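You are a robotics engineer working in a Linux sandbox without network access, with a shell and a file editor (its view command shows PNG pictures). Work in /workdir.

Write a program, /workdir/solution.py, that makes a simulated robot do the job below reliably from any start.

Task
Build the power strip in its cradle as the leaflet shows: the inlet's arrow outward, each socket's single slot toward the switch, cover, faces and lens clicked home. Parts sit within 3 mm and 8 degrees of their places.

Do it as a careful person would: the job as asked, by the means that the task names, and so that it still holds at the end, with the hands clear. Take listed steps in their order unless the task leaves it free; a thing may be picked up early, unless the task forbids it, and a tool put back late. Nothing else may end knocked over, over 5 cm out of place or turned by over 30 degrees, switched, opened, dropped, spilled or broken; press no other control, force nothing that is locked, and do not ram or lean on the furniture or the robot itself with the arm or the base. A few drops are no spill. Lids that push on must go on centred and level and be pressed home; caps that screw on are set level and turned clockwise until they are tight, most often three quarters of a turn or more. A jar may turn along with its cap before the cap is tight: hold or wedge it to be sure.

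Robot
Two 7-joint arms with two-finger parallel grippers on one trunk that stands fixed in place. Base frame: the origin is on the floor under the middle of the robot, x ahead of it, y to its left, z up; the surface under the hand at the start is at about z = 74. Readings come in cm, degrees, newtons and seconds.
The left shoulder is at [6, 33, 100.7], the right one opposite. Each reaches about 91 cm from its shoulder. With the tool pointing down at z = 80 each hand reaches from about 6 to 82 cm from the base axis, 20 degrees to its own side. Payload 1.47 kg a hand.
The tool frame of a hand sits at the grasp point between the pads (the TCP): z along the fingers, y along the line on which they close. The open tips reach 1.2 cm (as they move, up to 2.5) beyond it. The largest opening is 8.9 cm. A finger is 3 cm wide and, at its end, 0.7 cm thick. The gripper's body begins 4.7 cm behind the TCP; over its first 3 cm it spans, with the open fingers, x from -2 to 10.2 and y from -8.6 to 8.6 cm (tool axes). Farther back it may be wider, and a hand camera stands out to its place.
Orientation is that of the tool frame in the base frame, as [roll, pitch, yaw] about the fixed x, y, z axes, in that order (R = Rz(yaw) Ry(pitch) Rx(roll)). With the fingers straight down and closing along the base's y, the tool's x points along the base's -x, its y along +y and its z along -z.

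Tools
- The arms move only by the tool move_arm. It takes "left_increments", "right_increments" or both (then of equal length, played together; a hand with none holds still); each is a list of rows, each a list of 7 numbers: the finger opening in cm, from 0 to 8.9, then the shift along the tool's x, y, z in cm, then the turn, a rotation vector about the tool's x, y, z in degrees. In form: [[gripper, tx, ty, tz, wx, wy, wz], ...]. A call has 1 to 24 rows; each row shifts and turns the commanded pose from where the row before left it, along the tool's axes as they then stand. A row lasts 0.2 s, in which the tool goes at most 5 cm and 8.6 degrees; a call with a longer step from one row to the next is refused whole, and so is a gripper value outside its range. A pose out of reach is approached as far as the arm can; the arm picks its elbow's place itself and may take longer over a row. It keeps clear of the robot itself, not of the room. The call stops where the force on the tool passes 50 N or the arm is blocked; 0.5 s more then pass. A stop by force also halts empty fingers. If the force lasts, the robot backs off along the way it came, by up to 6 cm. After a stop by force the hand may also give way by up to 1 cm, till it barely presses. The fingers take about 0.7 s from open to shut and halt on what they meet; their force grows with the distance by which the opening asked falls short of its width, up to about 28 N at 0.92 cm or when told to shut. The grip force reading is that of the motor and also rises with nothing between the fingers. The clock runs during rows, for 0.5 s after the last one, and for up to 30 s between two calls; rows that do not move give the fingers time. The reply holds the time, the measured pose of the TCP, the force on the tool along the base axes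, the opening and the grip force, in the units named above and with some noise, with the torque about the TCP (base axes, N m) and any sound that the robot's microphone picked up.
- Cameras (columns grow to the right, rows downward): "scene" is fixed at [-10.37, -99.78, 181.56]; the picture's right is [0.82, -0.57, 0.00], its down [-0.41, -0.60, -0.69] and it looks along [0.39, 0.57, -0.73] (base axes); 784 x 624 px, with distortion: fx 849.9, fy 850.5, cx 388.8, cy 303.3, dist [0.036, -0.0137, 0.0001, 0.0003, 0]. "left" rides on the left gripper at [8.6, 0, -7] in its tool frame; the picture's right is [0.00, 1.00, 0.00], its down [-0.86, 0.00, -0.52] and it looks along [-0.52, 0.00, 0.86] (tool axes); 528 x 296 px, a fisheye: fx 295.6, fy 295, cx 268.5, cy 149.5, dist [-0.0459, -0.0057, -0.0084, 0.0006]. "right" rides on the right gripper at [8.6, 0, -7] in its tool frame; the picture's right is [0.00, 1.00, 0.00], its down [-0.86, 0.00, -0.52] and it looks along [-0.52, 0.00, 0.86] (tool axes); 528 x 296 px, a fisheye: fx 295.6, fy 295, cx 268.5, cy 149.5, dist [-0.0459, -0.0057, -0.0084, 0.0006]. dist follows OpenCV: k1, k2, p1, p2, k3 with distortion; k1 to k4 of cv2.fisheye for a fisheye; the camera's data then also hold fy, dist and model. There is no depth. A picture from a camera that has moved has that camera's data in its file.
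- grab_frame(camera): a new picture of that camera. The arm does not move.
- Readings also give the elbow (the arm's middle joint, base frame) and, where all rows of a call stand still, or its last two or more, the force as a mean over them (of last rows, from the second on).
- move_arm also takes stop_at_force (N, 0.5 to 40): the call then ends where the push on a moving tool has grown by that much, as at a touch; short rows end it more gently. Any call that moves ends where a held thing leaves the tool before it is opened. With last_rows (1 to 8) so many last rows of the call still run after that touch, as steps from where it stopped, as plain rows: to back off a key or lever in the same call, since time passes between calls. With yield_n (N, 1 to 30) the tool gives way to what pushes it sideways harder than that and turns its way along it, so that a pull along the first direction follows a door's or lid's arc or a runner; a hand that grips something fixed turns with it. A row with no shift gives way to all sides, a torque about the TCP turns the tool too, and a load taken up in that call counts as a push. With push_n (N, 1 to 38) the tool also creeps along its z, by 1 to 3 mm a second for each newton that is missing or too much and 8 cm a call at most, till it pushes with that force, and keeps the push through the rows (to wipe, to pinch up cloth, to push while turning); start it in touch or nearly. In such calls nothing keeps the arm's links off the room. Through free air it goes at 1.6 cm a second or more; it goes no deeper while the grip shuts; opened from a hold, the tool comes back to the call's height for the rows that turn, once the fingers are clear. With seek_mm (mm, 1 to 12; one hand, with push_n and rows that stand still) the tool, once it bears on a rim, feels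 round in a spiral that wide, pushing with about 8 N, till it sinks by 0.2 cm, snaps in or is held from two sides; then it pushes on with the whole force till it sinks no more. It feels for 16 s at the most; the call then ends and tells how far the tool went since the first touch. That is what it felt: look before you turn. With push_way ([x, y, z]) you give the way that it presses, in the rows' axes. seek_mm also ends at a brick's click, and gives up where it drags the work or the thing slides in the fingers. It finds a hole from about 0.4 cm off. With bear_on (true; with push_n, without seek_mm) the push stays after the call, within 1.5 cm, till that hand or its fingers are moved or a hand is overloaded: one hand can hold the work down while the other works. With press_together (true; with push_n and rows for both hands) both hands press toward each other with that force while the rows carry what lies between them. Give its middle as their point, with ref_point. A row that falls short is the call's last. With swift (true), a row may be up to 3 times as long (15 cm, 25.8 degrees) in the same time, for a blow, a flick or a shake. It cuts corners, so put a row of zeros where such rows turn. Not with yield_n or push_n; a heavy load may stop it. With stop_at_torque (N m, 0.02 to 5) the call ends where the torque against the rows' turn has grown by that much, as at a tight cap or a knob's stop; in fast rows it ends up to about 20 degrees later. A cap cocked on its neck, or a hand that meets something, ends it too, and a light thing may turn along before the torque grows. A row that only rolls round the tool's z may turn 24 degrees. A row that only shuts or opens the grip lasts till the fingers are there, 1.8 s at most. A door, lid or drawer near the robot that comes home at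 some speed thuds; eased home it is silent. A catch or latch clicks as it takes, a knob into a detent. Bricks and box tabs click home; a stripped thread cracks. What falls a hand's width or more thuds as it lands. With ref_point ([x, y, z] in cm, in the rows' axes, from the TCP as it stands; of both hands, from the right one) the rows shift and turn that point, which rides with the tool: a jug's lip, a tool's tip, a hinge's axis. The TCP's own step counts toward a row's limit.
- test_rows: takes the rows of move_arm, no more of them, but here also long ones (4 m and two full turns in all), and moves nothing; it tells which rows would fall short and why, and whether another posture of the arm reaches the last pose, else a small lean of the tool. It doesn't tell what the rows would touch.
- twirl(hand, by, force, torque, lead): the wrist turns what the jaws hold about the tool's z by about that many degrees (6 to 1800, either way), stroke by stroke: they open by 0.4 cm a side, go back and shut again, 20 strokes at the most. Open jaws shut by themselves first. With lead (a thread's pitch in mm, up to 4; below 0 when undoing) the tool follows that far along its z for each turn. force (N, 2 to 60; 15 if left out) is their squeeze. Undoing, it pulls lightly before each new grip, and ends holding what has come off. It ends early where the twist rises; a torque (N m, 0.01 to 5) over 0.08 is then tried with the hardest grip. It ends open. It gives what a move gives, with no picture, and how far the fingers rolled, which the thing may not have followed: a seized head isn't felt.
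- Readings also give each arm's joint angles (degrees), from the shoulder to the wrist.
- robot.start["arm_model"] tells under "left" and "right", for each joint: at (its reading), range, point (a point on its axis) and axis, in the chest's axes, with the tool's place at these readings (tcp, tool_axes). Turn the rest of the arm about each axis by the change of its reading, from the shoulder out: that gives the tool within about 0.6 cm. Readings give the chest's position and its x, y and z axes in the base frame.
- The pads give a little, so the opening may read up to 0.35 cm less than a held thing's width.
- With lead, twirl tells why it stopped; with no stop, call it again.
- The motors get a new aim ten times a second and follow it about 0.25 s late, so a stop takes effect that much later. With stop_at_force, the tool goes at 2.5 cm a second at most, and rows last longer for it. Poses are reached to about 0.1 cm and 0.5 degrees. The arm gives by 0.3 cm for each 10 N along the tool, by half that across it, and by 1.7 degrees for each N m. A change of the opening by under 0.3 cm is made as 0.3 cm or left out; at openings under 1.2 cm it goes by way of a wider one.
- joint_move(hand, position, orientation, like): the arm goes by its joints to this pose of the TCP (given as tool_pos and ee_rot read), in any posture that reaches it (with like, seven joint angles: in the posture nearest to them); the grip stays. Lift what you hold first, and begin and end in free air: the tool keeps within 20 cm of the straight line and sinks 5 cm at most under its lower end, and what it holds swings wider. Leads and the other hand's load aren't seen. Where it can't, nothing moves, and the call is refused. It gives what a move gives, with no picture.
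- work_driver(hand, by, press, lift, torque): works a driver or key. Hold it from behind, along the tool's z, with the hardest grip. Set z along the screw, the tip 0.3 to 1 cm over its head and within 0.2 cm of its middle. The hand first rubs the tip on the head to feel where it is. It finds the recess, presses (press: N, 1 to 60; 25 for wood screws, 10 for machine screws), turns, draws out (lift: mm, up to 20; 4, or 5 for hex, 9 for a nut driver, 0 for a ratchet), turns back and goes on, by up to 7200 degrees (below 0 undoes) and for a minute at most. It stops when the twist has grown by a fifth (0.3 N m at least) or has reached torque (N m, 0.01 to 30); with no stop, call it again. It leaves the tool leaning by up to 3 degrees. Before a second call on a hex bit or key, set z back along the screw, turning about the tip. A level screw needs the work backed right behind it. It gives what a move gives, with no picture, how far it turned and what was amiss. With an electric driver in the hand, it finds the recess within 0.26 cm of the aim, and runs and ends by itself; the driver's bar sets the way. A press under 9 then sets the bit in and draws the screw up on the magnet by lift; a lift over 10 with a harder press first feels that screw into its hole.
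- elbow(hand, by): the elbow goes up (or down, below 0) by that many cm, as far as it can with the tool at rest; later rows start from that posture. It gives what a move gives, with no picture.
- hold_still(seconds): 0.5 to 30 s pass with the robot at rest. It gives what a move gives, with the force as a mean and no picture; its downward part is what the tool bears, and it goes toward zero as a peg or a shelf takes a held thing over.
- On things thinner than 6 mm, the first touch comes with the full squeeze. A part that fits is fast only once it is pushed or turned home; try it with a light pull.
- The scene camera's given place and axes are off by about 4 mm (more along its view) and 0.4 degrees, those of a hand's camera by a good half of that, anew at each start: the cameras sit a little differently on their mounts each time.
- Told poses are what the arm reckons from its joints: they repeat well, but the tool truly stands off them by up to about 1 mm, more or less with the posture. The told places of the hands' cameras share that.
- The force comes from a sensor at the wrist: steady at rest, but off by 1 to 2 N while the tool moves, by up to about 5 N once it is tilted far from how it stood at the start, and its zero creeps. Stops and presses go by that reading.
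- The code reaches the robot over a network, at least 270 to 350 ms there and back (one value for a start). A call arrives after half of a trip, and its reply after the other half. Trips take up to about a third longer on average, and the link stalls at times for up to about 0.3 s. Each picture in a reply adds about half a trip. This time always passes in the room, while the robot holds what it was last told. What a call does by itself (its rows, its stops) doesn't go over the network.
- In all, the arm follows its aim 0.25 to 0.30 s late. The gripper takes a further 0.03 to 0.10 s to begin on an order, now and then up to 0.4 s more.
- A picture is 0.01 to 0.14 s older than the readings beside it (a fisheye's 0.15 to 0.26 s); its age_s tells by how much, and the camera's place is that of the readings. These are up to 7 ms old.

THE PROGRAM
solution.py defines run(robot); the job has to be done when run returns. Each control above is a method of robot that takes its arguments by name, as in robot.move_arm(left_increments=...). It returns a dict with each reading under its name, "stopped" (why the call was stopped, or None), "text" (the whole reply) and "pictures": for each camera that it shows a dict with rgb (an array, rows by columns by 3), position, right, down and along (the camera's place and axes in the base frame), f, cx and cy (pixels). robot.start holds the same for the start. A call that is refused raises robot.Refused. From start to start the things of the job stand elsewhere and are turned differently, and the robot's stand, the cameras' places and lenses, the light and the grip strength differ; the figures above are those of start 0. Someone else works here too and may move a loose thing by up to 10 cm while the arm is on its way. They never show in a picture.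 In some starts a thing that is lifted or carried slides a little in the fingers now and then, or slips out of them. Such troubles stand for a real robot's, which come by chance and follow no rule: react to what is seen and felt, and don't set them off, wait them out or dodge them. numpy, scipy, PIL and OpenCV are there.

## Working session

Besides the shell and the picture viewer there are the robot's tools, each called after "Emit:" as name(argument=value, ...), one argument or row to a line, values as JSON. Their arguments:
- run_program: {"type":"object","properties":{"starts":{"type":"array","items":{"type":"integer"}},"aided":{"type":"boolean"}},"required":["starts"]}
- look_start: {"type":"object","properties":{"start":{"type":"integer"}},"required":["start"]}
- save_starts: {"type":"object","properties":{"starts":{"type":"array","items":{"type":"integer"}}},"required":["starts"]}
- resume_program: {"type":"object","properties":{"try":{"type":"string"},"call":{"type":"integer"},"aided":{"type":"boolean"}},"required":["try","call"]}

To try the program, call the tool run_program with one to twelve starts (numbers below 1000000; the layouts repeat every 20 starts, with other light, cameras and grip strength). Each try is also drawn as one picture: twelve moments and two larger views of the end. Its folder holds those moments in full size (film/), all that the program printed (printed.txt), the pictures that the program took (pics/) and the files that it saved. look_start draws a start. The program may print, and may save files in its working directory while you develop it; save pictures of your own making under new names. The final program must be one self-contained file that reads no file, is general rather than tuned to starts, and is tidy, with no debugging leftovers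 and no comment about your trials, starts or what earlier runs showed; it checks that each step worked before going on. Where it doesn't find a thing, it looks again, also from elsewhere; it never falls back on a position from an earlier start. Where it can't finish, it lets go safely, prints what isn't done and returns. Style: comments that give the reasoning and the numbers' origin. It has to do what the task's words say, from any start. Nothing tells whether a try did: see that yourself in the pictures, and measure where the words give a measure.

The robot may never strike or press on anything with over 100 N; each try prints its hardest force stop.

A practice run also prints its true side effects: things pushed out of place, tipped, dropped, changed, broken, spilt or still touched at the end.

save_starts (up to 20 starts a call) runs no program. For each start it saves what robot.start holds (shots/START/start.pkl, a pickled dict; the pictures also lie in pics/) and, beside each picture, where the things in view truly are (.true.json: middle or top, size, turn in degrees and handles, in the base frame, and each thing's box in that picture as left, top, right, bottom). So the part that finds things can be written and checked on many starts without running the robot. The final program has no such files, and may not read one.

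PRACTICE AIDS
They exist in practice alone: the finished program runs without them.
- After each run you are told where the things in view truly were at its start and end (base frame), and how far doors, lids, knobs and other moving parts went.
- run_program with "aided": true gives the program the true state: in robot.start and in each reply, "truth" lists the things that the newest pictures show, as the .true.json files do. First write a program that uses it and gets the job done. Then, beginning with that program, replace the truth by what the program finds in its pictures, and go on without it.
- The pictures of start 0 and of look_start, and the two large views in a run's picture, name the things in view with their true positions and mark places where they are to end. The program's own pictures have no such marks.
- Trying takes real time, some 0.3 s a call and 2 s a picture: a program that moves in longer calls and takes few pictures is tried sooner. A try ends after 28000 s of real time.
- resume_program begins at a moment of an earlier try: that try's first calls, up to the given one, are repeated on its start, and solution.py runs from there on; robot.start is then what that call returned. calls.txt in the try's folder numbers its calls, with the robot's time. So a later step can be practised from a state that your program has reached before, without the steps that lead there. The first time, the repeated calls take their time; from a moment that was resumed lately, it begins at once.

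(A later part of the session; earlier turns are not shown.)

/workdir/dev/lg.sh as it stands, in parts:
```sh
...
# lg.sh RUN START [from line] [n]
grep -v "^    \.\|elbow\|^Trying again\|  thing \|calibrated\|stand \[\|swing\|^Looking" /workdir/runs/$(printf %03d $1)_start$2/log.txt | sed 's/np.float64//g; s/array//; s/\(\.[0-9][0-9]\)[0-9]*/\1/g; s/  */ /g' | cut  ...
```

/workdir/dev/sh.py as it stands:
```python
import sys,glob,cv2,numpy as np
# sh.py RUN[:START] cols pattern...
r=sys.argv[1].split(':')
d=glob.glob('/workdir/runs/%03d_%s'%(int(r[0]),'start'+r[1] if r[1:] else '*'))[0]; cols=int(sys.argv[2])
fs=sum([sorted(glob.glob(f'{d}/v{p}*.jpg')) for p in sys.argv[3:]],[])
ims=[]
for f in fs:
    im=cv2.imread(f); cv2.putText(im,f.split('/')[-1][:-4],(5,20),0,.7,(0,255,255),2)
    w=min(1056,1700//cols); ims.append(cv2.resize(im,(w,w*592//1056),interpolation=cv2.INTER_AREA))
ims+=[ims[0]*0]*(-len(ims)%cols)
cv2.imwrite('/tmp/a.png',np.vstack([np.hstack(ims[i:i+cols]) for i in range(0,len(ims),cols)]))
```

```bash
cd /workdir && cat src/a_base.py src/c_parts.py src/e_arm.py
```

```text
"""Build the power strip in its cradle, in the leaflet's order.

Everything is measured with the hand cameras. A survey from above finds the cradle and the parts by their
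colours and edges; a touch gives the table's height, and the cradle serves to calibrate both cameras. Each
part is then looked at again from close by, taken, sighted together with the strip, lowered till it touches,
pressed home and checked. One that has been moved or has fallen is searched for and stood up again.
"""
import collections
import contextlib
import copy
import functools
import itertools

import cv2
import numpy as np
from scipy import ndimage
from scipy.spatial import ConvexHull
from scipy.spatial.transform import Rotation

# --------------------------------------------------------------------------------------------------
# Poses are 4 x 4 matrices; lengths are in cm and angles in degrees.
# --------------------------------------------------------------------------------------------------

inv = np.linalg.inv
norm = np.linalg.norm


def shift(x=0.0, y=0.0, z=0.0):
    T = np.eye(4)
    T[:3, 3] = x, y, z
    return T


def turn(x=0.0, y=0.0, z=0.0):
    """The pose turned by a rotation vector."""
    T = np.eye(4)
    T[:3, :3] = cv2.Rodrigues(np.radians(np.array([x, y, z], float)))[0]
    return T


def twist(v):
    """Six numbers (shift, rotation vector) as a pose."""
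    return shift(*v[:3]) @ turn(*v[3:])


def untwist(T):
    return np.r_[T[:3, 3], Rotation.from_matrix(T[:3, :3]).as_rotvec(degrees=True)]


def apply(T, points):
    return np.asarray(points, float) @ T[:3, :3].T + T[:3, 3]


def wrap(angle):
    return (angle + 180.0) % 360.0 - 180.0


def heading(T):
    """The turn about the vertical, read from the y axis, which a lean of the tool leaves level."""
    return np.degrees(np.arctan2(-T[0, 1], T[1, 1]))


def tool_pose(position, yaw, lean=0.0):
    """Fingers down. At yaw 0 the camera is on the -x side; a lean above 0 lifts it over the tips."""
    return shift(*position) @ turn(z=yaw) @ turn(y=180.0 + lean)


def lean_of(T):
    R = (turn(z=-heading(T)) @ T)[:3, :3]
    return np.degrees(np.arctan2(-R[0, 2], -R[2, 2]))


# --------------------------------------------------------------------------------------------------
# The kit. Sizes were taken from hand-camera pictures of the parts. A part's frame has z = 0 at its
# foot and x along the finished strip, with the switch end at -x.
# --------------------------------------------------------------------------------------------------

TABLE, LIGHT, DARK, RED, AMBER, GREEN, TAKEN = 1, 2, 4, 8, 16, 32, 64  # colour classes, as bits
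PITCH, SOCKETS = 5.2, (-2.6, 2.6, 7.8, 13.0)
INLET_X, SWITCH_X, LAMP_X = -14.2, -10.2, -6.8
RAIL_X, RAIL_Y = 5.01, 1.9
PLATE, FLOOR, RIM, LID = 0.75, 0.3, 1.1, 3.1  # heights of the cradle's plate, the shell's floor and rim, the cover
SIDES = (-1, 1)


def walls(sx, sy, thick, z0, z1, x=0.0):
    """Four walls round a pocket of sx by sy."""
    return ([box(thick, sy + 2 * thick, z0, z1, x + s * (sx + thick) / 2) for s in SIDES]
            + [box(sx + 2 * thick, thick, z0, z1, x, s * (sy + thick) / 2) for s in SIDES])


def patch(sx, sy, z, x=0.0, y=0.0, angle=0.0):
    """The corners of a rectangle on a level face."""
    corners = [(u * sx / 2, v * sy / 2, 0) for u, v in ((-1, -1), (1, -1), (1, 1), (-1, 1))]
    return apply(shift(x, y, z) @ turn(z=angle), corners)


class Kind:
    """One sort of thing: its edges, its coloured patches, and how it can be taken.

    It is looked for where its telltale colours show. turns is how many ways round it looks the same.
    A grip is (turn of the hand from closing along the part's y, width between the pads, height of the
    fingertips over its foot, place along its x); spare grips serve only to bring it nearer.
    """

    def __init__(self, name, shape, paint, telltale=None, count=1, turns=2, grips=(), spare_grips=()):
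        self.name, self.shape, self.paint, self.telltale = name, shape, paint, telltale or paint[0][1]
        self.count, self.turns, self.grips, self.spare_grips = count, turns, list(grips), list(spare_grips)
        self.size = shape.high - shape.low
        self.length = float(self.size.max())
        self.long, self.small = self.length > 9, self.length < 9  # each thing is under 5 cm or 10 cm and more
        self.middle = (shape.high + shape.low) / 2
        self.part, self.lie = self, np.eye(4)  # the kind that it is when upright, and that one's pose in this
        self.toppled = []  # the ways in which it may come to lie after a fall, each a kind of its own

    def lying(self, tilt, turns, angles):
        """The kind that it is when tilted so. angles are the turns of a hand that is to take it."""
        corners = apply(tilt, np.vstack(self.shape.solids))
        low, high = corners.min(0), corners.max(0)
        lie, size = shift(*-(low + high)[:2] / 2, -low[2]) @ tilt, high - low

        def grip(angle, along=0):
            return angle, size[1 - angle // 90 % 2], max(0.1, min(size[2] / 2 - 0.1, 0.25), size[2] - 2.0), along

        paint = [(apply(lie, corners), colour) for corners, colour in self.paint]
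        spare = [grip(0, x) for x in (-3, 3, -6, 6)] if self.long else [grip(90)] * (90 not in angles)
        kind = Kind("toppled " + self.name, self.shape.placed(lie), paint, self.telltale, turns=turns,
                    grips=map(grip, angles), spare_grips=spare)
        kind.part, kind.lie = self, lie
        return kind

    def resembles(self, other):
        return bool(self.telltale & other.telltale) and self.long == other.long

    @property
    def stray(self):
        """Whether it lies in none of the ways in which it can on a bare table."""
        return self is not self.part and self not in self.part.toppled


def cradle_kind():
    plate, mark = box(38.0, 9.2, 0, PLATE), patch(1.17, 0.77, PLATE, -10.0, -4.0)
    guides = [box(0.6, 6.8, PLATE, 1.45, s * 16.35, 0, (0.2 * (s > 0), 0.2 * (s < 0), 0, 0), 0.2) for s in SIDES]
    guides += [box(4.75, 0.55, PLATE, 1.45, s * 13.88, u * 3.125, (0, 0, 0.2 * (u > 0), 0.2 * (u < 0)), 0.2)
               for s in SIDES for u in SIDES]
    shape = Shape([plate] + guides, [mark], step=0.3, rounding=0.08)
    return Kind("cradle", shape, [(plate, LIGHT)] + [(g, DARK | LIGHT) for g in guides] + [(mark, RED)], turns=1)


def shell_kind():
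    solids = [box(31.9, 5.5, 0.05, FLOOR)] + walls(31.4, 5.0, 0.3, 0.1, RIM)
    pockets = [(2.26, 3.06, 0.82, INLET_X), (2.06, 2.66, 1.04, SWITCH_X), (1.08, 2.28, 1.4, LAMP_X)]
    for sx, sy, top, x in pockets + [(3.05, 2.66, 0.72, x) for x in SOCKETS]:
        solids += walls(sx, sy, 0.23, 0.1, top, x)
    for s in SIDES:
        solids += [box(1.22, 0.24, 0.2, 1.8, x, s * 2.37) for x in (-8.6, 5.4)]  # the cover's catches
        solids += [box(0.82, 0.19, 0.2, RIM, x, s * RAIL_Y + u * 0.345) for x in (0.0, 10.4) for u in SIDES]
        solids += [box(0.21, 0.56, 0.2, RIM, RAIL_X + u * 10.17, s * RAIL_Y) for u in SIDES]
        solids += [box(0.35, 0.35, 0.2, 1.8, u * 15.43, s * 2.34) for u in SIDES]
    return Kind("shell", Shape(solids, step=0.3, plain=[0]), [(box(32.0, 5.6, 0, RIM), LIGHT)], turns=1,
                grips=[(0, 5.6, 0.2, x) for x in (0.0, -2.0, 2.0, -4.5, 4.5)])


def cover_kind():
    body = box(32.0, 5.6, 0, LID)
    holes = [patch(3.6, 3.2, LID, x) for x in SOCKETS]
    holes += [patch(0.92, 0.92, LID, LAMP_X), patch(2.19, 2.78, LID, SWITCH_X)]
    paint = [(body, LIGHT)] + [(h, TABLE | DARK) for h in holes]
    return Kind("cover", Shape([body], holes + [patch(31.4, 5.0, 0)], step=0.3, rounding=0.3), paint, turns=1,
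                grips=[(0, 5.6, 1.2, x) for x in (0.0, -2.0, 2.0, -4.5, 4.5)])


def plain_kind(name, paint, prints=(), rounding=0.0, **more):
    """A thing whose coloured solids are all there is to its shape."""
    solids = [corners for corners, _ in paint if np.ptp(corners[:, 2]) > 0]
    return Kind(name, Shape(solids, prints, step=0.3 if np.ptp(solids[0][:, 0]) > 9 else 0.12, rounding=rounding),
                paint, **more)


METAL = AMBER | DARK | GREEN  # brass mirrors the table from the side
ARROW = np.array([(-0.77, 0, 3.0), (0.65, -0.66, 3.0), (0.65, 0.66, 3.0)])
SLOTS = [patch(0.89, 0.26, 1.48, -0.79)] + [patch(0.89, 0.26, 1.48, 0.51, s * 0.75, -30 * s) for s in SIDES]
COPPER = [patch(1.2, 0.4, 1.7, x) for x in (-7.8, -2.6, 2.6, 7.8)]  # over a rail's top edge, 0.9 cm down its sides
COPPER += [patch(1.2, 0.9, s * 0.2, x, 1.25)[:, [0, 2, 1]] for x in (-7.8, -2.6, 2.6, 7.8) for s in SIDES]
ON_REST = [shift(0, s * RAIL_Y, 0.4) for s in SIDES]

CRADLE, SHELL, COVER = cradle_kind(), shell_kind(), cover_kind()
# A rail is taken beside the shell's catch at its middle, and no deeper than the shell's rim allows.
RAIL = plain_kind("rail", [(box(20.0, 0.4, 0, 1.7), METAL)], COPPER, telltale=AMBER, count=2,
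                  grips=[(0, 0.4, 0.95, x) for x in (-2.2, 2.2, -2.8, 2.8)],
                  spare_grips=[(0, 0.4, 0.95, x) for x in (-5, 5, -8, 8)])
REST = plain_kind("rail rest", [(box(10.0, 5.55, 0, 0.42), METAL)]
                  + [(box(1.2, 5.6, 0.42, 1.08, s * 4.4), METAL) for s in SIDES])
RACK = plain_kind("rails on their rest", REST.paint + [(apply(T, RAIL.paint[0][0]), METAL) for T in ON_REST],
                  telltale=AMBER)
INLET = plain_kind("inlet", [(box(2.2, 3.0, 0, 3.0), DARK), (ARROW, LIGHT)], [ARROW], turns=1,
                   grips=[(90, 2.2, 1.6, 0), (0, 3.0, 1.6, 0)])
SWITCH = plain_kind("switch", [(box(2.0, 2.6, 0, 4.03, 0, 0, (0.2,) * 4, 0.2), DARK), (box(1.5, 2.1, 4.03, 4.4), RED)],
                    telltale=DARK | RED, grips=[(0, 2.6, 2.2, 0), (90, 2.0, 2.4, 0)])
RESISTOR = plain_kind("resistor", [(drum(0.5, -1.0, 1.0)[:, [0, 2, 1]] + (0, 0, 0.5), RED)],
                      grips=[(90, 1.0, 0.27, 0)], spare_grips=[(0, 3.8, 0.15, 0)])
BLOCK = plain_kind("contact block", [(box(3.0, 2.6, 0, 1.7), DARK | AMBER)]
                   + [(w, DARK) for w in walls(1.68, 2.22, 0.2, 1.7, 2.04)] + [(box(1.0, 2.68, 0.7, 1.6), METAL)],
                   telltale=DARK, count=4, grips=[(90, 3.0, 0.85, 0), (0, 2.65, 0.5, 0)])
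SHUTTER = plain_kind("shutter", [(box(1.41, 2.01, 0.05, 1.2, 0, 0, (0.15,) * 4, 0.17), AMBER)], count=4,
                     grips=[(0, 2.0, 0.55, 0), (90, 1.4, 0.55, 0)])
FACE = plain_kind("socket face", [(box(4.42, 4.2, 0.63, 1.48), LIGHT), (box(3.5, 3.1, 0, 0.63), LIGHT | DARK)], SLOTS,
                  rounding=0.18, count=4, turns=1, grips=[(0, 4.2, 0.87, 0), (90, 4.4, 0.87, 0)])
LENS = plain_kind("lens", [(drum(0.755, 0.64, 1.44), GREEN), (drum(0.41, 0, 0.64), GREEN | DARK)], turns=12,
                  grips=[(a, 1.5, 0.8, 0) for a in range(0, 180, 30)])
SMALL_KINDS = (INLET, SWITCH, RESISTOR, BLOCK, SHUTTER, FACE, LENS)
for part in (RAIL, COVER):
    part.toppled = [part.lying(turn(x=90) @ turn(z=side), 1, [0]) for side in range(0, 360 // part.turns, 180)]
    part.toppled.append(part.lying(turn(x=180), part.turns, [0]))
# A small toppled part is taken from the sides from which a lean of the hand can tip it toward its feet.
for part in (INLET, SWITCH, BLOCK, SHUTTER, FACE, LENS):
    part.toppled = [part.lying(turn(y=-90) @ turn(z=side), 1, [0]) for side in range(0, 360 // part.turns, 90)]
    part.toppled.append(part.lying(turn(x=180), part.turns, range(0, 360, 90)))


class Thing:
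    def __init__(self, kind, pose, seen_from=0.0):
        self.kind, self.pose = kind, pose
        self.seen_from = seen_from  # how far off the camera was that told what it is; 0 if that is certain
        self.might_be = None  # the kind of part, missing and perhaps toppled, that it could be mistaken for
        self.loose = kind is not CRADLE

    @property
    def middle(self):
        return apply(self.pose, self.kind.middle)

    def moved(self, x):
        """Its pose after a shift and a turn about its middle (six numbers, base axes)."""
        return shift(*self.middle) @ twist(x) @ shift(*-self.middle) @ self.pose

    def apart(self, other):
        """How far its worst corner is from that of another thing of its kind."""
        corners = np.vstack(self.kind.shape.solids)
        return norm(apply(self.pose, corners) - apply(other.pose, corners), axis=1).max()

    def as_tilted(self):
        """A long part as the kind whose way of lying it is nearest to. The hand tilts to match the rest.

        It does not roll for a thin rail, since one finger would be on the table before the other got there.
        """
        ways = [Thing(kind, self.pose @ turn(z=180 * i) @ inv(kind.lie))
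                for kind in [self.kind] + self.kind.toppled for i in range(self.kind.turns)]
        best = max(ways, key=lambda thing: thing.pose[2, 2])
        roll = np.degrees(np.arcsin(best.pose[2, 1])) * (self.kind is RAIL)
        kind = best.kind if abs(roll) < 12 else RAIL.lying(turn(x=roll) @ best.kind.lie, 1, [0])
        return Thing(kind, best.pose @ shift(*best.kind.middle) @ turn(x=-roll) @ shift(*-kind.middle))

    def as_stray(self):
        """A small tilted part as a level thing of a kind of its own, with y the best way to close on it."""
        part, axes = self.kind, self.pose[:3, :3].T
        if part in (RESISTOR, LENS):  # square to the axis of what is round
            x, y, _ = np.cross(axes[1 if part is RESISTOR else 2], (0, 0, 1))
        else:
            x, y, _ = min(axes, key=lambda axis: abs(axis[2]))
        kind = part.lying(turn(z=np.degrees(np.arctan2(x, y))) @ self.pose, 1, [0])
        kind.spare_grips *= part is not RESISTOR  # its leads stand out at the ends
        return Thing(kind, self.pose @ inv(kind.lie))


# --------------------------------------------------------------------------------------------------
# The hand, in the tool's frame. Sizes are the task's, filled in from the other hand's pictures.
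# --------------------------------------------------------------------------------------------------

def tip_reach(width):
    """How far the tips stand beyond the TCP: they swing on 5.47 cm links (found by touch)."""
    return 2.54 - 5.47 + np.sqrt(5.47 ** 2 - (width / 2 - 0.95) ** 2)


def finger_solids(width, more=0.0):
    """Pad, rib and links of both fingers, all grown by more."""
    tip, solids = tip_reach(width), []
    for s in SIDES:
        def slab(wide, inner, outer, z):
            return [(x * (wide + more), s * (width / 2 + y), tip + z + more)
                    for x in SIDES for y in (inner - more, outer + more)]
        solids += [slab(1.5, 0, 0.68, 0) + slab(1.5, 0, 0.68, -4.5),
                   slab(1.2, 0.6, 1.3, -1.0) + slab(1.2, 0.6, 1.3, -4.5),
                   slab(1.9, 0.1, 1.6, -3.9) + slab(1.9, -0.3, 5.2 - 0.12 * width, -6.6)]
    return [np.array(s) for s in solids]


@functools.lru_cache(None)
def finger_shape(width):
    """What the fingers hide from the camera, with a margin for its blur and its mounting."""
    return Shape(finger_solids(width, 0.15), step=0.5)


@functools.lru_cache(None)
def hand_shape(width):
    body = [box(4.0, 17.2, -9.0, -5.2), box(7.2, 11.2, -14.0, -4.7), box(3.0, 6.0, -14.0, -9.0, -5.0),
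            box(7.0, 5.0, -11.0, -5.2, 6.8), box(10.0, 10.0, -30.0, -14.0)]
    return Shape(finger_solids(width) + body, step=0.4)


# --------------------------------------------------------------------------------------------------
# The arms
# --------------------------------------------------------------------------------------------------

OPEN = 8.9


class Trouble(Exception):
    """A step did not work out; the text says how."""


class NoWay(Trouble):
    """A hand cannot get to where it was sent."""


class Slip(Trouble):
    def __init__(self, kind, where):
        super().__init__(f"the {kind.name} slipped out of the fingers")
        self.part, self.where = kind.part, where


class Kinematics:
    """One arm, from robot.start["arm_model"], used with its elbow straight up (third joint at 0)."""

    def __init__(self, start, hand):
        model = start["arm_model"][hand]
        chest = np.eye(4)
        chest[:3, :3] = np.array(start["chest axes"], float).T
        chest[:3, 3] = start["chest position"]
        self.at = np.array(model["at"], float)
        self.limits = np.array(model["range"], float)
        self.points = apply(chest, model["point"])
        self.axes = np.array(model["axis"], float) @ chest[:3, :3].T
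        self.axes /= norm(self.axes, axis=1, keepdims=True)
        self.tool = shift(*model["tcp"])
        self.tool[:3, :3] = Rotation.from_matrix(np.array(model["tool_axes"], float).T).as_matrix()
        self.tool = chest @ self.tool
        self.shoulder = self.points[0]

    def forward(self, q):
        """The tool's pose, and a point and the axis of each joint."""
        steps = Rotation.from_rotvec(self.axes * np.radians(q - self.at)[:, None]).as_matrix()
        T, points, axes = np.eye(4), np.zeros((7, 3)), np.zeros((7, 3))
        for i, step in enumerate(steps):
            points[i], axes[i] = apply(T, self.points[i]), T[:3, :3] @ self.axes[i]
            T[:3, 3] = points[i] - T[:3, :3] @ step @ self.points[i]
            T[:3, :3] = T[:3, :3] @ step
        return T @ self.tool, points, axes

    def azimuth(self, T):
        d = T[:3, 3] - self.shoulder
        return np.degrees(np.arctan2(d[1], d[0]))

    def solve(self, T):
        """Joint angles for the pose, or None (damped least squares from a half-bent arm)."""
        q = np.array([self.azimuth(T) * self.axes[0, 2], 0, 0, 100, 0, 80, 0.0])
        now, _, axes = self.forward(q)
        q[6] = wrap((heading(T) - heading(now)) * np.sign(axes[6, 2]))
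        for _ in range(20):
            now, points, axes = self.forward(q)
            error = np.r_[T[:3, 3] - now[:3, 3], 30 * cv2.Rodrigues(T[:3, :3] @ now[:3, :3].T)[0][:, 0]]
            if norm(error) < 0.05:
                return wrap(q)
            J = np.vstack([np.cross(axes, now[:3, 3] - points).T, 30 * axes.T])
            J[:, 2] = 0
            step = np.degrees(J.T @ np.linalg.solve(J @ J.T + 0.5 * np.eye(6), error))
            q += step * min(1.0, 25 / np.abs(step).max())
        return None

    def reaches(self, T, spare=1.0):
        """Whether all joints stay inside their range, with degrees to spare for a drifted elbow.

        The elbow is straight at 23 degrees, and the wrist would flip round where its bend passes 0. The
        robot halts a wrist that comes within some 9 cm of the line through its shoulders.
        """
        if abs(wrap(heading(T) - self.azimuth(T))) < 14 * spare:
            return False
        q, margins = self.solve(T), spare * np.array([10, 5, 0, 4, 10, 5, 17])
        if q is None or (q < self.limits[:, 0] + margins).any() or (q > self.limits[:, 1] - margins).any():
            return False
        ahead, aside, above = self.forward(q)[1][5] - self.shoulder * (1, 0, 1)
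        clear = ahead + np.clip(above - 12, 0, 5) > 11 + 3 * spare or abs(aside) > 52
        return clear and q[3] > 28 + 12 * spare and q[5] > 4 + 6 * spare


def reading_pose(reply, hand):
    T = shift(*reply[hand + "_tool_pos"])
    T[:3, :3] = Rotation.from_euler("xyz", reply[hand + "_ee_rot"], degrees=True).as_matrix()
    return T


def between(a, b, step=4.8):
    """Poses from a to b on a straight line, in steps that one row can take."""
    move, rotation = b[:3, 3] - a[:3, 3], untwist(inv(a) @ b)[3:]
    n = int(max(norm(move) / step, norm(rotation) / 8.2)) + 1
    return [shift(*(move * i / n)) @ a @ turn(*(rotation * i / n)) for i in range(1, n + 1)]


class Arm:
    def __init__(self, robot, hand):
        self.robot, self.hand = robot, hand
        self.side = 1 if hand == "left" else -1
        self.kinematics = Kinematics(robot.start, hand)
        self.lens = np.zeros(6)
        self.load = None  # (thing, its pose in the tool's frame) while the fingers hold it
        self.held_width = 0.0
        self.snapped = False  # whether a snap has been heard since the last grasp
        self.read(robot.start)
        self.aim, self.opening = self.pose, min(self.width, OPEN)
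        self.mount = inv(self.pose) @ told_pose(robot.start["pictures"][hand])

    def read(self, reply):
        self.reply, self.pose = reply, reading_pose(reply, self.hand)
        self.width = reply[self.hand + "_gripper_width"]
        self.force = np.array(reply[self.hand + "_wrist_force"], float)  #D
        self.snapped |= "snap" in str(reply.get("heard"))
        self.joints = np.array(reply[self.hand + "_joint angles"], float)

    def look(self):
        return View(self.robot.grab_frame(camera=self.hand)["pictures"][self.hand], self)

    def play(self, poses, **options):
        """Send the tool through the poses, one row each. Gives the reason if it was stopped."""
        steps = [untwist(inv(a) @ b) for a, b in zip([self.aim] + poses, poses)]
        for first in range(0, len(steps), 24):
            rows = [[float(v) for v in (self.opening, *step)] for step in steps[first:first + 24]]
            self.read(self.robot.move_arm(**{self.hand + "_increments": rows}, **options))
            self.aim = poses[first + len(rows) - 1]
            dbg_move(self, rows, options)  #D
            off = untwist(inv(self.pose) @ self.aim)
            stopped = self.reply["stopped"] or (norm(off[:3]) > 1.2 or norm(off[3:]) > 3) and "the arm fell short"
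            if stopped:
                break
        # Rows count from the commanded pose, which is not told. The arm leaves steps under 0.08 cm and
        # 0.5 degrees for later, so that much of the difference from the reading is still owed.
        if stopped and "stop_at_force" in options:
            self.aim = shift(z=self.pose[2, 3] - self.aim[2, 3]) @ self.aim
        elif stopped:
            self.aim = self.pose
        elif norm(steps[-1][:3]) > 0.1:
            self.aim = self.pose @ turn(*np.clip(off[3:], -0.4, 0.4))
        if self.load and (self.width < self.held_width - 0.25 or "left the tool" in str(stopped)):
            (thing, held), self.load, self.aim = self.load, None, self.pose
            raise Slip(thing.kind, (self.pose @ held)[:3, 3])
        return stopped

    def go(self, poses, **options):
        """The same where nothing should be in the way."""
        stopped = self.play(poses, **options)
        if stopped:
            raise Trouble(f"the {self.hand} hand was stopped: {stopped}")

    def rise(self, by):
        self.go(between(self.aim, shift(z=by) @ self.aim, 2.5))

    def grip(self, opening):
        self.opening = float(np.clip(opening, 0.0, OPEN))
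        self.play([self.aim])

    def sink(self, T, force, beyond=0.0, step=0.5):
        """Line up over T and go down to it, or beyond it, till the push has grown by force.

        Gives how far above T the tool is then.
        """
        over = shift(z=self.aim[2, 3] - T[2, 3] - 0.15) @ T
        self.play(between(self.aim, over) + between(over, shift(z=-beyond) @ T, step), stop_at_force=force)
        return self.pose[2, 3] - T[2, 3]

    def swing(self, T):
        """To the pose by the joints, which also puts the elbow back on top. For an empty hand, high up."""
        angles = Rotation.from_matrix(T[:3, :3]).as_euler("xyz", degrees=True)
        self.read(self.robot.joint_move(hand=self.hand, position=T[:3, 3].tolist(), orientation=angles.tolist(),
                                        like=self.kinematics.solve(T).tolist()))
        dbg("swing", self.hand, self.joints, self.reply["stopped"])  #D
        self.aim = self.pose

    def lift_elbow(self):
        """The elbow drifts sideways as the hand turns; on top it is clear of the table and the other arm."""
        if abs(self.joints[2]) > 35:
            self.read(self.robot.elbow(hand=self.hand, by=40.0))
            dbg("elbow", self.joints, (self.pose - self.aim)[:3, 3], self.reply["stopped"])  #D

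    @property
    def wound_up(self):
        """Where the upper arm passes the vertical, the first and third joints may turn far against each other."""
        return abs(self.joints[2]) > 80

    def course(self, a, b):
        """Poses from a to b along a straight line, turning the way round that the last joint allows.

        That joint is at its stop where the camera faces the shoulder, so the hand's heading is counted
        from there, 0 to 360, and changes evenly.
        """
        azimuth = self.kinematics.azimuth
        round_a, round_b = ((heading(T) - azimuth(T)) % 360 for T in (a, b))
        path = []
        for t in np.linspace(0, 1, int(norm((b - a)[:3, 3]) / 4.5 + abs(round_b - round_a) / 30) + 2)[1:]:
            T = shift(*(a + (b - a) * t)[:3, 3])
            lean = lean_of(a) + (lean_of(b) - lean_of(a)) * t
            T = b if t == 1 else tool_pose(T[:3, 3], azimuth(T) + round_a + (round_b - round_a) * t, lean)
            path += between(path[-1] if path else a, T)
        return path
```

```bash
cd /workdir && grep -n "inlet" runs/037_start19/log.txt | cut -c1-160 | head -20; ls runs/037_start19 | grep "^v2[6-9]\|^v30" | head -30
```

```text
55:[64]   thing inlet [43.28  9.11 75.56] 154.81 48.04 True
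298:[256] PLAN inlet insert left [43.28  9.11 75.56] yaw -115.19 lean -0.0 2.2 4.0 [51.87  0.76 75.11]
301:[259] close inlet [43.25  9.11 75.56] 153.82 0.86
314:[269] touch inlet [0.12 0.01 0.47] [-0.15 -0.   -0.36] [0.6 0.5 0.3]
316:[270] pressed inlet [ 0.02 -0.03  0.47] [ 0.25 -0.   -0.26] [0.  1.2 0.3]
321:[273] touch inlet [-0.02  0.01  0.46] [-0.25 -0.15 -0.23] [ 0.2  0.2 -0.2]
323:[274] pressed inlet [ 0.02 -0.06  0.44] [ 0.05 -0.05 -0.23] [-0.3  0.7  0.3]
328:[277] touch inlet [ 0.05 -0.02  0.01] [ 0.02  0.07 -0.26] [0.4 0.4 0.5]
330:[278] pressed inlet [ 0.13 -0.01  0.  ] [ 0.12 -0.03 -0.16] [0.1 0.9 1. ]
331:[278] seated inlet left [-0.08 -0.03 -0.   -0.12 -0.03  0.16] [0.1 0. ] 90.16
v261_bottom.jpg
v268_load.jpg
v268_strip.jpg
v272_load.jpg
v272_strip.jpg
v276_load.jpg
v276_strip.jpg
v282_after.jpg
v282_strip.jpg
v288_close.jpg
v288_note.jpg
v290_bottom.jpg
v295_load.jpg
v295_strip.jpg
v299_load.jpg
v299_strip.jpg
v305_after.jpg
v305_strip.jpg
v307_close.jpg
v307_note.jpg
v309_bottom.jpg
```

```bash
cd /workdir && sed -n 298,356p runs/037_start19/log.txt | sed 's/np.float64//g; s/array//; s/  */ /g' | cut -c1-190; python3 dev/sh.py 37:19 3 268_strip 276_strip 282_after 288_close 295_load 299_load
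```

```text
[256] PLAN inlet insert left [43.28 9.11 75.56] yaw -115.19 lean -0.0 2.2 4.0 [51.87 0.76 75.11]
 .257 l 1 [ 53.8 -16.29 83.59] off [ 0.06 0.03 0.09 -0.2 -0. -0.07] F [0.6 0.6 0. ] w 4.03 J [ 13. 60. 141.] 
 .258 l 8 [43.29 9.14 83.36] off [ 0.01 0.03 -0.14 -0.54 0.03 -0.21] F [ 0.4 0.1 -0.1] w 4.03 J [ 18. 133. 99.] 
[259] close inlet [43.25 9.11 75.56] 153.82 0.86
 .260 l 12 {'stop_at_force': 6.0} [43.32 9.09 78.12] off [ 0.07 -0.02 -0.08 -0.13 -0.27 -0.22] F [ 0.5 0.3 -0.1] w 4.03 J [ 16. 135. 102.] 
[261] bottom [-0.02 0. 0. ] 0.43 0.77
 .262 l 1 [43.34 9.09 78.16] off [ 0.02 0. 0.04 -0.18 -0.36 -0.22] F [0.4 0.3 0.1] w 2.21 J [ 16. 135. 102.] 
[262] held 2.21 [-0.02 -0.11 -0.04 0.4 0. -0.65]
 .263 l 3 [43.29 9.09 85.25] off [-0.03 0. 0.09 -0.13 -0.27 -0.12] F [ 0.5 -0.3 -0.4] w 2.21 J [ 18. 132. 98.] 
 .264 l 24 [49.51 3.01 85.22] off [-0. -0.02 0.04 -0.09 0.04 -0.22] F [0.4 0.5 0. ] w 2.21 J [ 38. 112. -66.] 
 .265 l 9 [51.84 0.82 85.24] off [-0. 0.06 0.08 -0.1 0.1 -0.21] F [ 0.3 0.5 -0.6] w 2.21 J [ 48. 103. -126.] 
[266] elbow [ 9. 27.4 29.7 104.1 -16.5 52.8 -134.2] [ 0. 0.02 -0.04] None
 .267 l 9 {'stop_at_force': 6.0} [51.8 0.76 81.2 ] off [-0.04 0. -0.01 -0.1 0. -0.11] F [0.1 0.5 0.1] w 2.21 J [ 28. 105. -132.] 
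[268] load [ 0.01 0. 0. 0.05 -0. -0.04 0.14] 0.75 [-0.17 -0.01 0.23 0.07 0.68 -0.06 0. ] 0.84 across 0.02
[268] strip [-0.04 -0.08 0.29] 0.71
 .269 l 10 {'stop_at_force': 6.0} [51.93 0.68 79.68] off [ 0.12 0.01 1.27 -0.15 -0. -0.36] F [0.6 0.5 0.3] w 2.21 J [ 28. 105. -132.] stopped in row 8 (left hand): F 
[269] touch inlet [0.12 0.01 0.47] [-0.15 -0. -0.36] [0.6 0.5 0.3]
 .270 l 21 {'stop_at_force': 33.0} [51.95 0.65 79.68] off [ 0.02 -0.03 3.28 0.25 -0. -0.26] F [0. 1.2 0.3] w 2.21 J [ 28. 105. -131.] stopped in row 12 (left hand): F 
[270] pressed inlet [ 0.02 -0.03 0.47] [ 0.25 -0. -0.26] [0. 1.2 0.3]
 .271 l 2 [51.82 0.64 81.13] off [ 0.01 -0.03 -0.08 -0.25 -0.2 -0.36] F [ 0.7 0.3 -0.4] w 2.21 J [ 28. 106. -132.] 
[272] load [-0.01 -0.01 0. 0.1 0.05 -0.06 0.14] 0.81 [-0.16 -0.01 0.21 0.06 0.6 -0.05 0. ] 0.89 across 0.02
[272] strip [ 0.01 -0.06 0.32] 0.71
 .273 l 10 {'stop_at_force': 6.0} [51.93 0.71 79.68] off [-0.02 0.01 1.26 -0.25 -0.15 -0.23] F [ 0.2 0.2 -0.2] w 2.21 J [ 28. 106. -131.] stopped in row 8 (left hand): F 
[273] touch inlet [-0.02 0.01 0.46] [-0.25 -0.15 -0.23] [ 0.2 0.2 -0.2]
 .274 l 21 {'stop_at_force': 33.0} [51.95 0.65 79.66] off [ 0.02 -0.06 3.25 0.05 -0.05 -0.23] F [-0.3 0.7 0.3] w 2.21 J [ 28. 105. -131.] stopped in row 12 (left hand): F 
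[274] pressed inlet [ 0.02 -0.06 0.44] [ 0.05 -0.05 -0.23] [-0.3 0.7 0.3]
 .275 l 2 [52. 0.66 81.2 ] off [ 0.05 -0.04 -0.02 0.05 -0.15 -0.33] F [ 0.5 0.3 -0.5] w 2.21 J [ 29. 105. -132.] 
[276] load [-0.01 0. 0. 0.03 0.12 -0.02 0.11] 0.82 [-0.15 -0.01 0.2 0.02 0.75 -0.02 0. ] 0.9 across 0.01
[276] strip [-0.03 -0.04 0.27] 0.72
 .277 l 10 {'stop_at_force': 6.0} [51.75 0.69 79.23] off [ 0.05 -0.02 0.81 0.02 0.07 -0.26] F [0.4 0.4 0.5] w 2.21 J [ 28. 106. -131.] stopped in row 10 (left hand): F 
[277] touch inlet [ 0.05 -0.02 0.01] [ 0.02 0.07 -0.26] [0.4 0.4 0.5]
 .278 l 18 {'stop_at_force': 33.0} [51.88 0.68 79.22] off [ 0.13 -0.01 2.81 0.12 -0.03 -0.16] F [0.1 0.9 1. ] w 2.21 J [ 28. 105. -131.] stopped in row 13 (left hand): F 
[278] pressed inlet [ 0.13 -0.01 0. ] [ 0.12 -0.03 -0.16] [0.1 0.9 1. ]
[278] seated inlet left [-0.08 -0.03 -0. -0.12 -0.03 0.16] [0.1 0. ] 90.16
 .279 l 1 [51.75 0.73 79.14] off [ 0. 0.04 -0.08 0.12 0.07 -0.16] F [ 0.7 0.5 -0.1] w 2.88 J [ 28. 106. -131.] 
 .280 l 2 [51.66 0.71 83.17] off [-0.09 0.02 -0.05 -0.08 -0.13 -0.27] F [ 0.7 0.7 -0.5] w 2.88 J [ 30. 105. -132.] 
 .281 l 1 [51.69 0.72 83.17] off [ 0.03 0.01 0. -0.08 -0.13 -0.27] F [ 0.6 0.6 -0.5] w 8.84 J [ 30. 105. -132.] 
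[282] strip [-0.01 -0.08 0.22] 0.71
[282] after [-0.03 0.16 0.2 4.79 0.38 -0.12] 0.37 0.78
 .283 l 1 [51.69 0.72 83.17] off [ 0.03 0.01 0. -0.08 -0.13 -0.27] F [ 0.5 0.6 -0.4] w 0.0 J [ 30. 105. -132.] 
 .284 l 11 {'stop_at_force': 6.0} [51.78 0.68 80.51] off [ 0.12 -0.03 0.43 -0.08 -0.13 -0.27] F [0.7 0.5 0.3] w 0.0 J [ 29. 106. -131.] stopped in row 11 (left hand): F 
 .285 l 18 {'stop_at_force': 33.0} [51.79 0.68 80.51] off [ 0.13 -0.03 2.74 -0.08 -0.13 -0.27] F [0.5 0.5 1.3] w 0.0 J [ 29. 106. -131.] stopped in row 13 (left hand): F 
[285] press_top -0.07 False
 .286 l 2 [51.73 0.74 83.44] off [ 0.07 0.03 -0.07 -0.08 -0.13 -0.27] F [ 0.8 0. -0.6] w 0.0 J [ 30. 105. -132.] 
[286] STATE step 4 time 747.6
[286] PLAN switch insert left [42.69 21.9 76.26] yaw 126.22 lean -0.0 2.6 4.4 [51.86 -3.24 75.11]
 .287 l 18 [42.79 21.94 83.36] off [ 0.1 0.04 -0.1 -0.1 -0.2 -0.22] F [ 0.4 0. -0.6] w 4.41 J [ 16. 145. -38.] 
[288] close switch [42.67 21.91 76.26] 127.53 0.87
 .289 l 10 {'stop_at_force': 6.0} [42.68 21.9 78.79] off [ 0.01 -0.01 -0. -0.1 -0.2 -0.23] F [ 0.7 0.3 -0.3] w 4.41 J [ 16. 147. -34.] 
[290] bottom [-0.04 0.01 -0. ] -0.13 0.81
 .291 l 1 [42.68 21.89 78.82] off [ 0. -0.01 0.03 -0.1 -0.2 -0.23] F [ 0.5 0.4 -0.4] w 2.6 J [ 16. 147. -34.] 
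[291] held 2.6 [-0.05 0.02 0.03 -0.1 -0.2 -0.1 ]
 .292 l 3 [42.66 21.88 85.83] off [-0.02 -0.02 0.01 -0.1 -0.2 -0.23] F [ 0.3 0.1 -0.6] w 2.6 J [ 16. 144. -38.] 
 .293 l 8 [51.76 -3.29 85.88] off [-0.1 0.01 0.06 -0.3 -0.1 -0.11] F [ 0.5 0.4 -1.1] w 2.6 J [ 26. 98. -42.] 
 .294 l 9 {'stop_at_force': 6.0} [51.86 -3.35 81.9 ] off [ 0. -0.05 0.03 -0.4 -0.2 -0.11] F [ 0.7 0.3 -0.7] w 2.6 J [ 24. 99. -41.] 
[295] load [-0.03 -0.01 -0.01 0.04 -0.06 -0.01 -0.09] 0.68 [-0.08 -0.02 -0. 0.03 -0.84 -0.01 0. ] 0.77 across -0.06
[295] strip [-0.01 -0.02 0.07] 0.69
 .296 l 10 {'stop_at_force': 6.0} [51.87 -3.38 80.52] off [ 0.03 -0.03 1.46 -0.24 -0.24 -0.17] F [0.7 0.1 0. ] w 2.6 J [ 24. 99. -41.] stopped in row 8 (left hand): F 
[296] touch switch [ 0.03 -0.03 0.66] [-0.24 -0.24 -0.17] [0.7 0.1 0. ]
```

View /tmp/a.png

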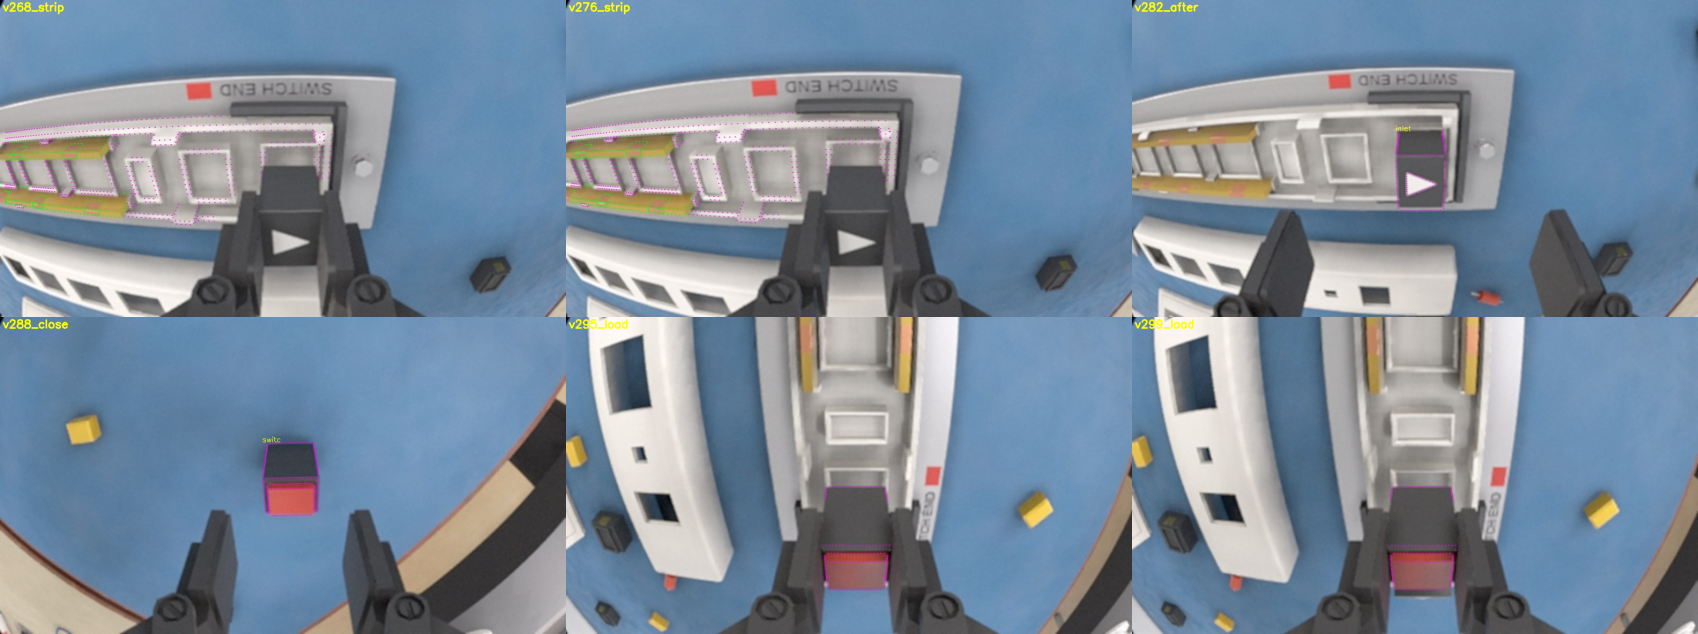

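```bash
cd /workdir && sed -n 356,378p runs/037_start19/log.txt | sed 's/np.float64//g; s/array//; s/  */ /g' | cut -c1-190; cat dev/x8.py; python3 dev/x8.py 37:19 'mains inlet' | head -30; python3 dev/x8.py 37:19 'shell' | head -30
```

```text
[296] touch switch [ 0.03 -0.03 0.66] [-0.24 -0.24 -0.17] [0.7 0.1 0. ]
 .297 l 16 {'stop_at_force': 19.8} [51.87 -3.39 80.52] off [ 0. -0.01 2.54 -0.24 -0.24 -0.07] F [0.3 0.5 0. ] w 2.6 J [ 24. 99. -41.] stopped in row 8 (left hand): F 
[297] pressed switch [ 0. -0.01 0.66] [-0.24 -0.24 -0.07] [0.3 0.5 0. ]
 .298 l 2 [51.84 -3.34 81.88] off [ 0. 0.01 0.02 -0.34 -0.24 -0.17] F [ 0.6 0.4 -0.7] w 2.6 J [ 24. 99. -41.] 
[299] load [-0.03 -0.01 -0. -0.01 -0.29 -0.01 0.07] 0.74 [-0.01 -0. -0.04 0.06 -1.07 -0.02 -0. ] 0.78 across -0.04
[299] strip [-0.08 0.02 0.11] 0.67
 .300 l 10 {'stop_at_force': 6.0} [51.76 -3.31 80.36] off [-0. -0.08 1.3 0.05 -0.23 -0.11] F [ 0.6 0.2 -1.7] w 2.6 J [ 24. 100. -41.] stopped in row 8 (left hand): F 
[300] touch switch [-0. -0.08 0.5 ] [ 0.05 -0.23 -0.11] [ 0.6 0.2 -1.7]
 .301 l 21 {'stop_at_force': 33.0} [51.86 -3.38 79.91] off [ 0.1 -0.07 2.86 0.25 -0.24 -0.21] F [0.2 0.9 0.5] w 2.6 J [ 24. 99. -40.] stopped in row 16 (left hand): F 
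[301] pressed switch [ 0.1 -0.07 0.05] [ 0.25 -0.24 -0.21] [0.2 0.9 0.5]
[301] seated switch left [ 0.05 -0.1 -0.05 0.23 -0.25 0.21] [-0.1 0. ] -179.9
 .302 l 1 [51.77 -3.35 79.86] off [ 0.01 -0.04 -0.05 -0.15 -0.43 -0.2 ] F [ 0.5 0.3 -0.5] w 3.28 J [ 24. 100. -40.] 
 .303 l 2 [51.71 -3.29 83.87] off [-0.05 0.02 -0.04 -0.15 -0.23 -0.31] F [ 1. 0.4 -1. ] w 3.28 J [ 25. 99. -42.] 
 .304 l 1 [51.75 -3.29 83.85] off [ 0.04 0. -0.02 -0.15 -0.03 -0.31] F [ 0.7 -0.2 -0.5] w 8.88 J [ 25. 98. -42.] 
[305] strip [-0.07 -0.05 0.03] 0.61
[305] after [ 0.07 -0.09 0.03 -0.81 -1.51 -0.18] 0.13 0.79
[305] STATE step 5 time 785.1
[305] PLAN resistor insert left [67.51 6.76 74.56] yaw -122.83 lean -0.0 1.0 2.8 [51.85 -6.64 75.96]
 .306 l 22 [67.58 6.6 83.59] off [ 0.07 -0.16 0.01 -0.19 -0.11 -0.27] F [ 0.8 0.1 -0.5] w 2.79 J [-6. 69. 78.] 
[307] close resistor [67.52 6.75 74.56] 147.41 0.87
 .308 l 15 {'stop_at_force': 6.0} [67.54 6.8 76.83] off [ 0.02 0.05 -0.02 -0.19 -0.11 -0.41] F [ 0.9 0.3 -0.2] w 2.79 J [-5. 71. 77.] 
[309] bottom [-0.05 0.04 0. ] 0.68 0.02
[309] TROUBLE the resistor is not between the fingers 
exec(open('/workdir/dev/lib.py').read())
last={}
for r in records(rs(sys.argv[1])):
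    for u in r['truth'] or []:
        if u['name'] in sys.argv[2:]:
            k=(np.round(np.array(u['centre'])*2).tolist(),u['tilt']//5)
            if u['name'] not in last or norm(np.array(u['centre'])-last[u['name']]['centre'])>.25 or abs(u['tilt']-last[u['name']]['tilt'])>5: print(r['call'],r['tag'],u['name'],u['centre'],u['yaw'],u['tilt']); last[u['name']]=u
23 note mains inlet [43.3, 9.2, 75.5] 154.0 0
268 load mains inlet [51.8, 0.7, 78.5] -90.0 1
282 strip mains inlet [51.9, 0.7, 76.6] -90.0 0
299 load mains inlet [51.8, 1.5, 76.9] -90.0 35
305 strip mains inlet [51.8, 1.4, 76.7] -90.0 62
613 load mains inlet [51.9, 0.8, 76.6] -90.0 71
```

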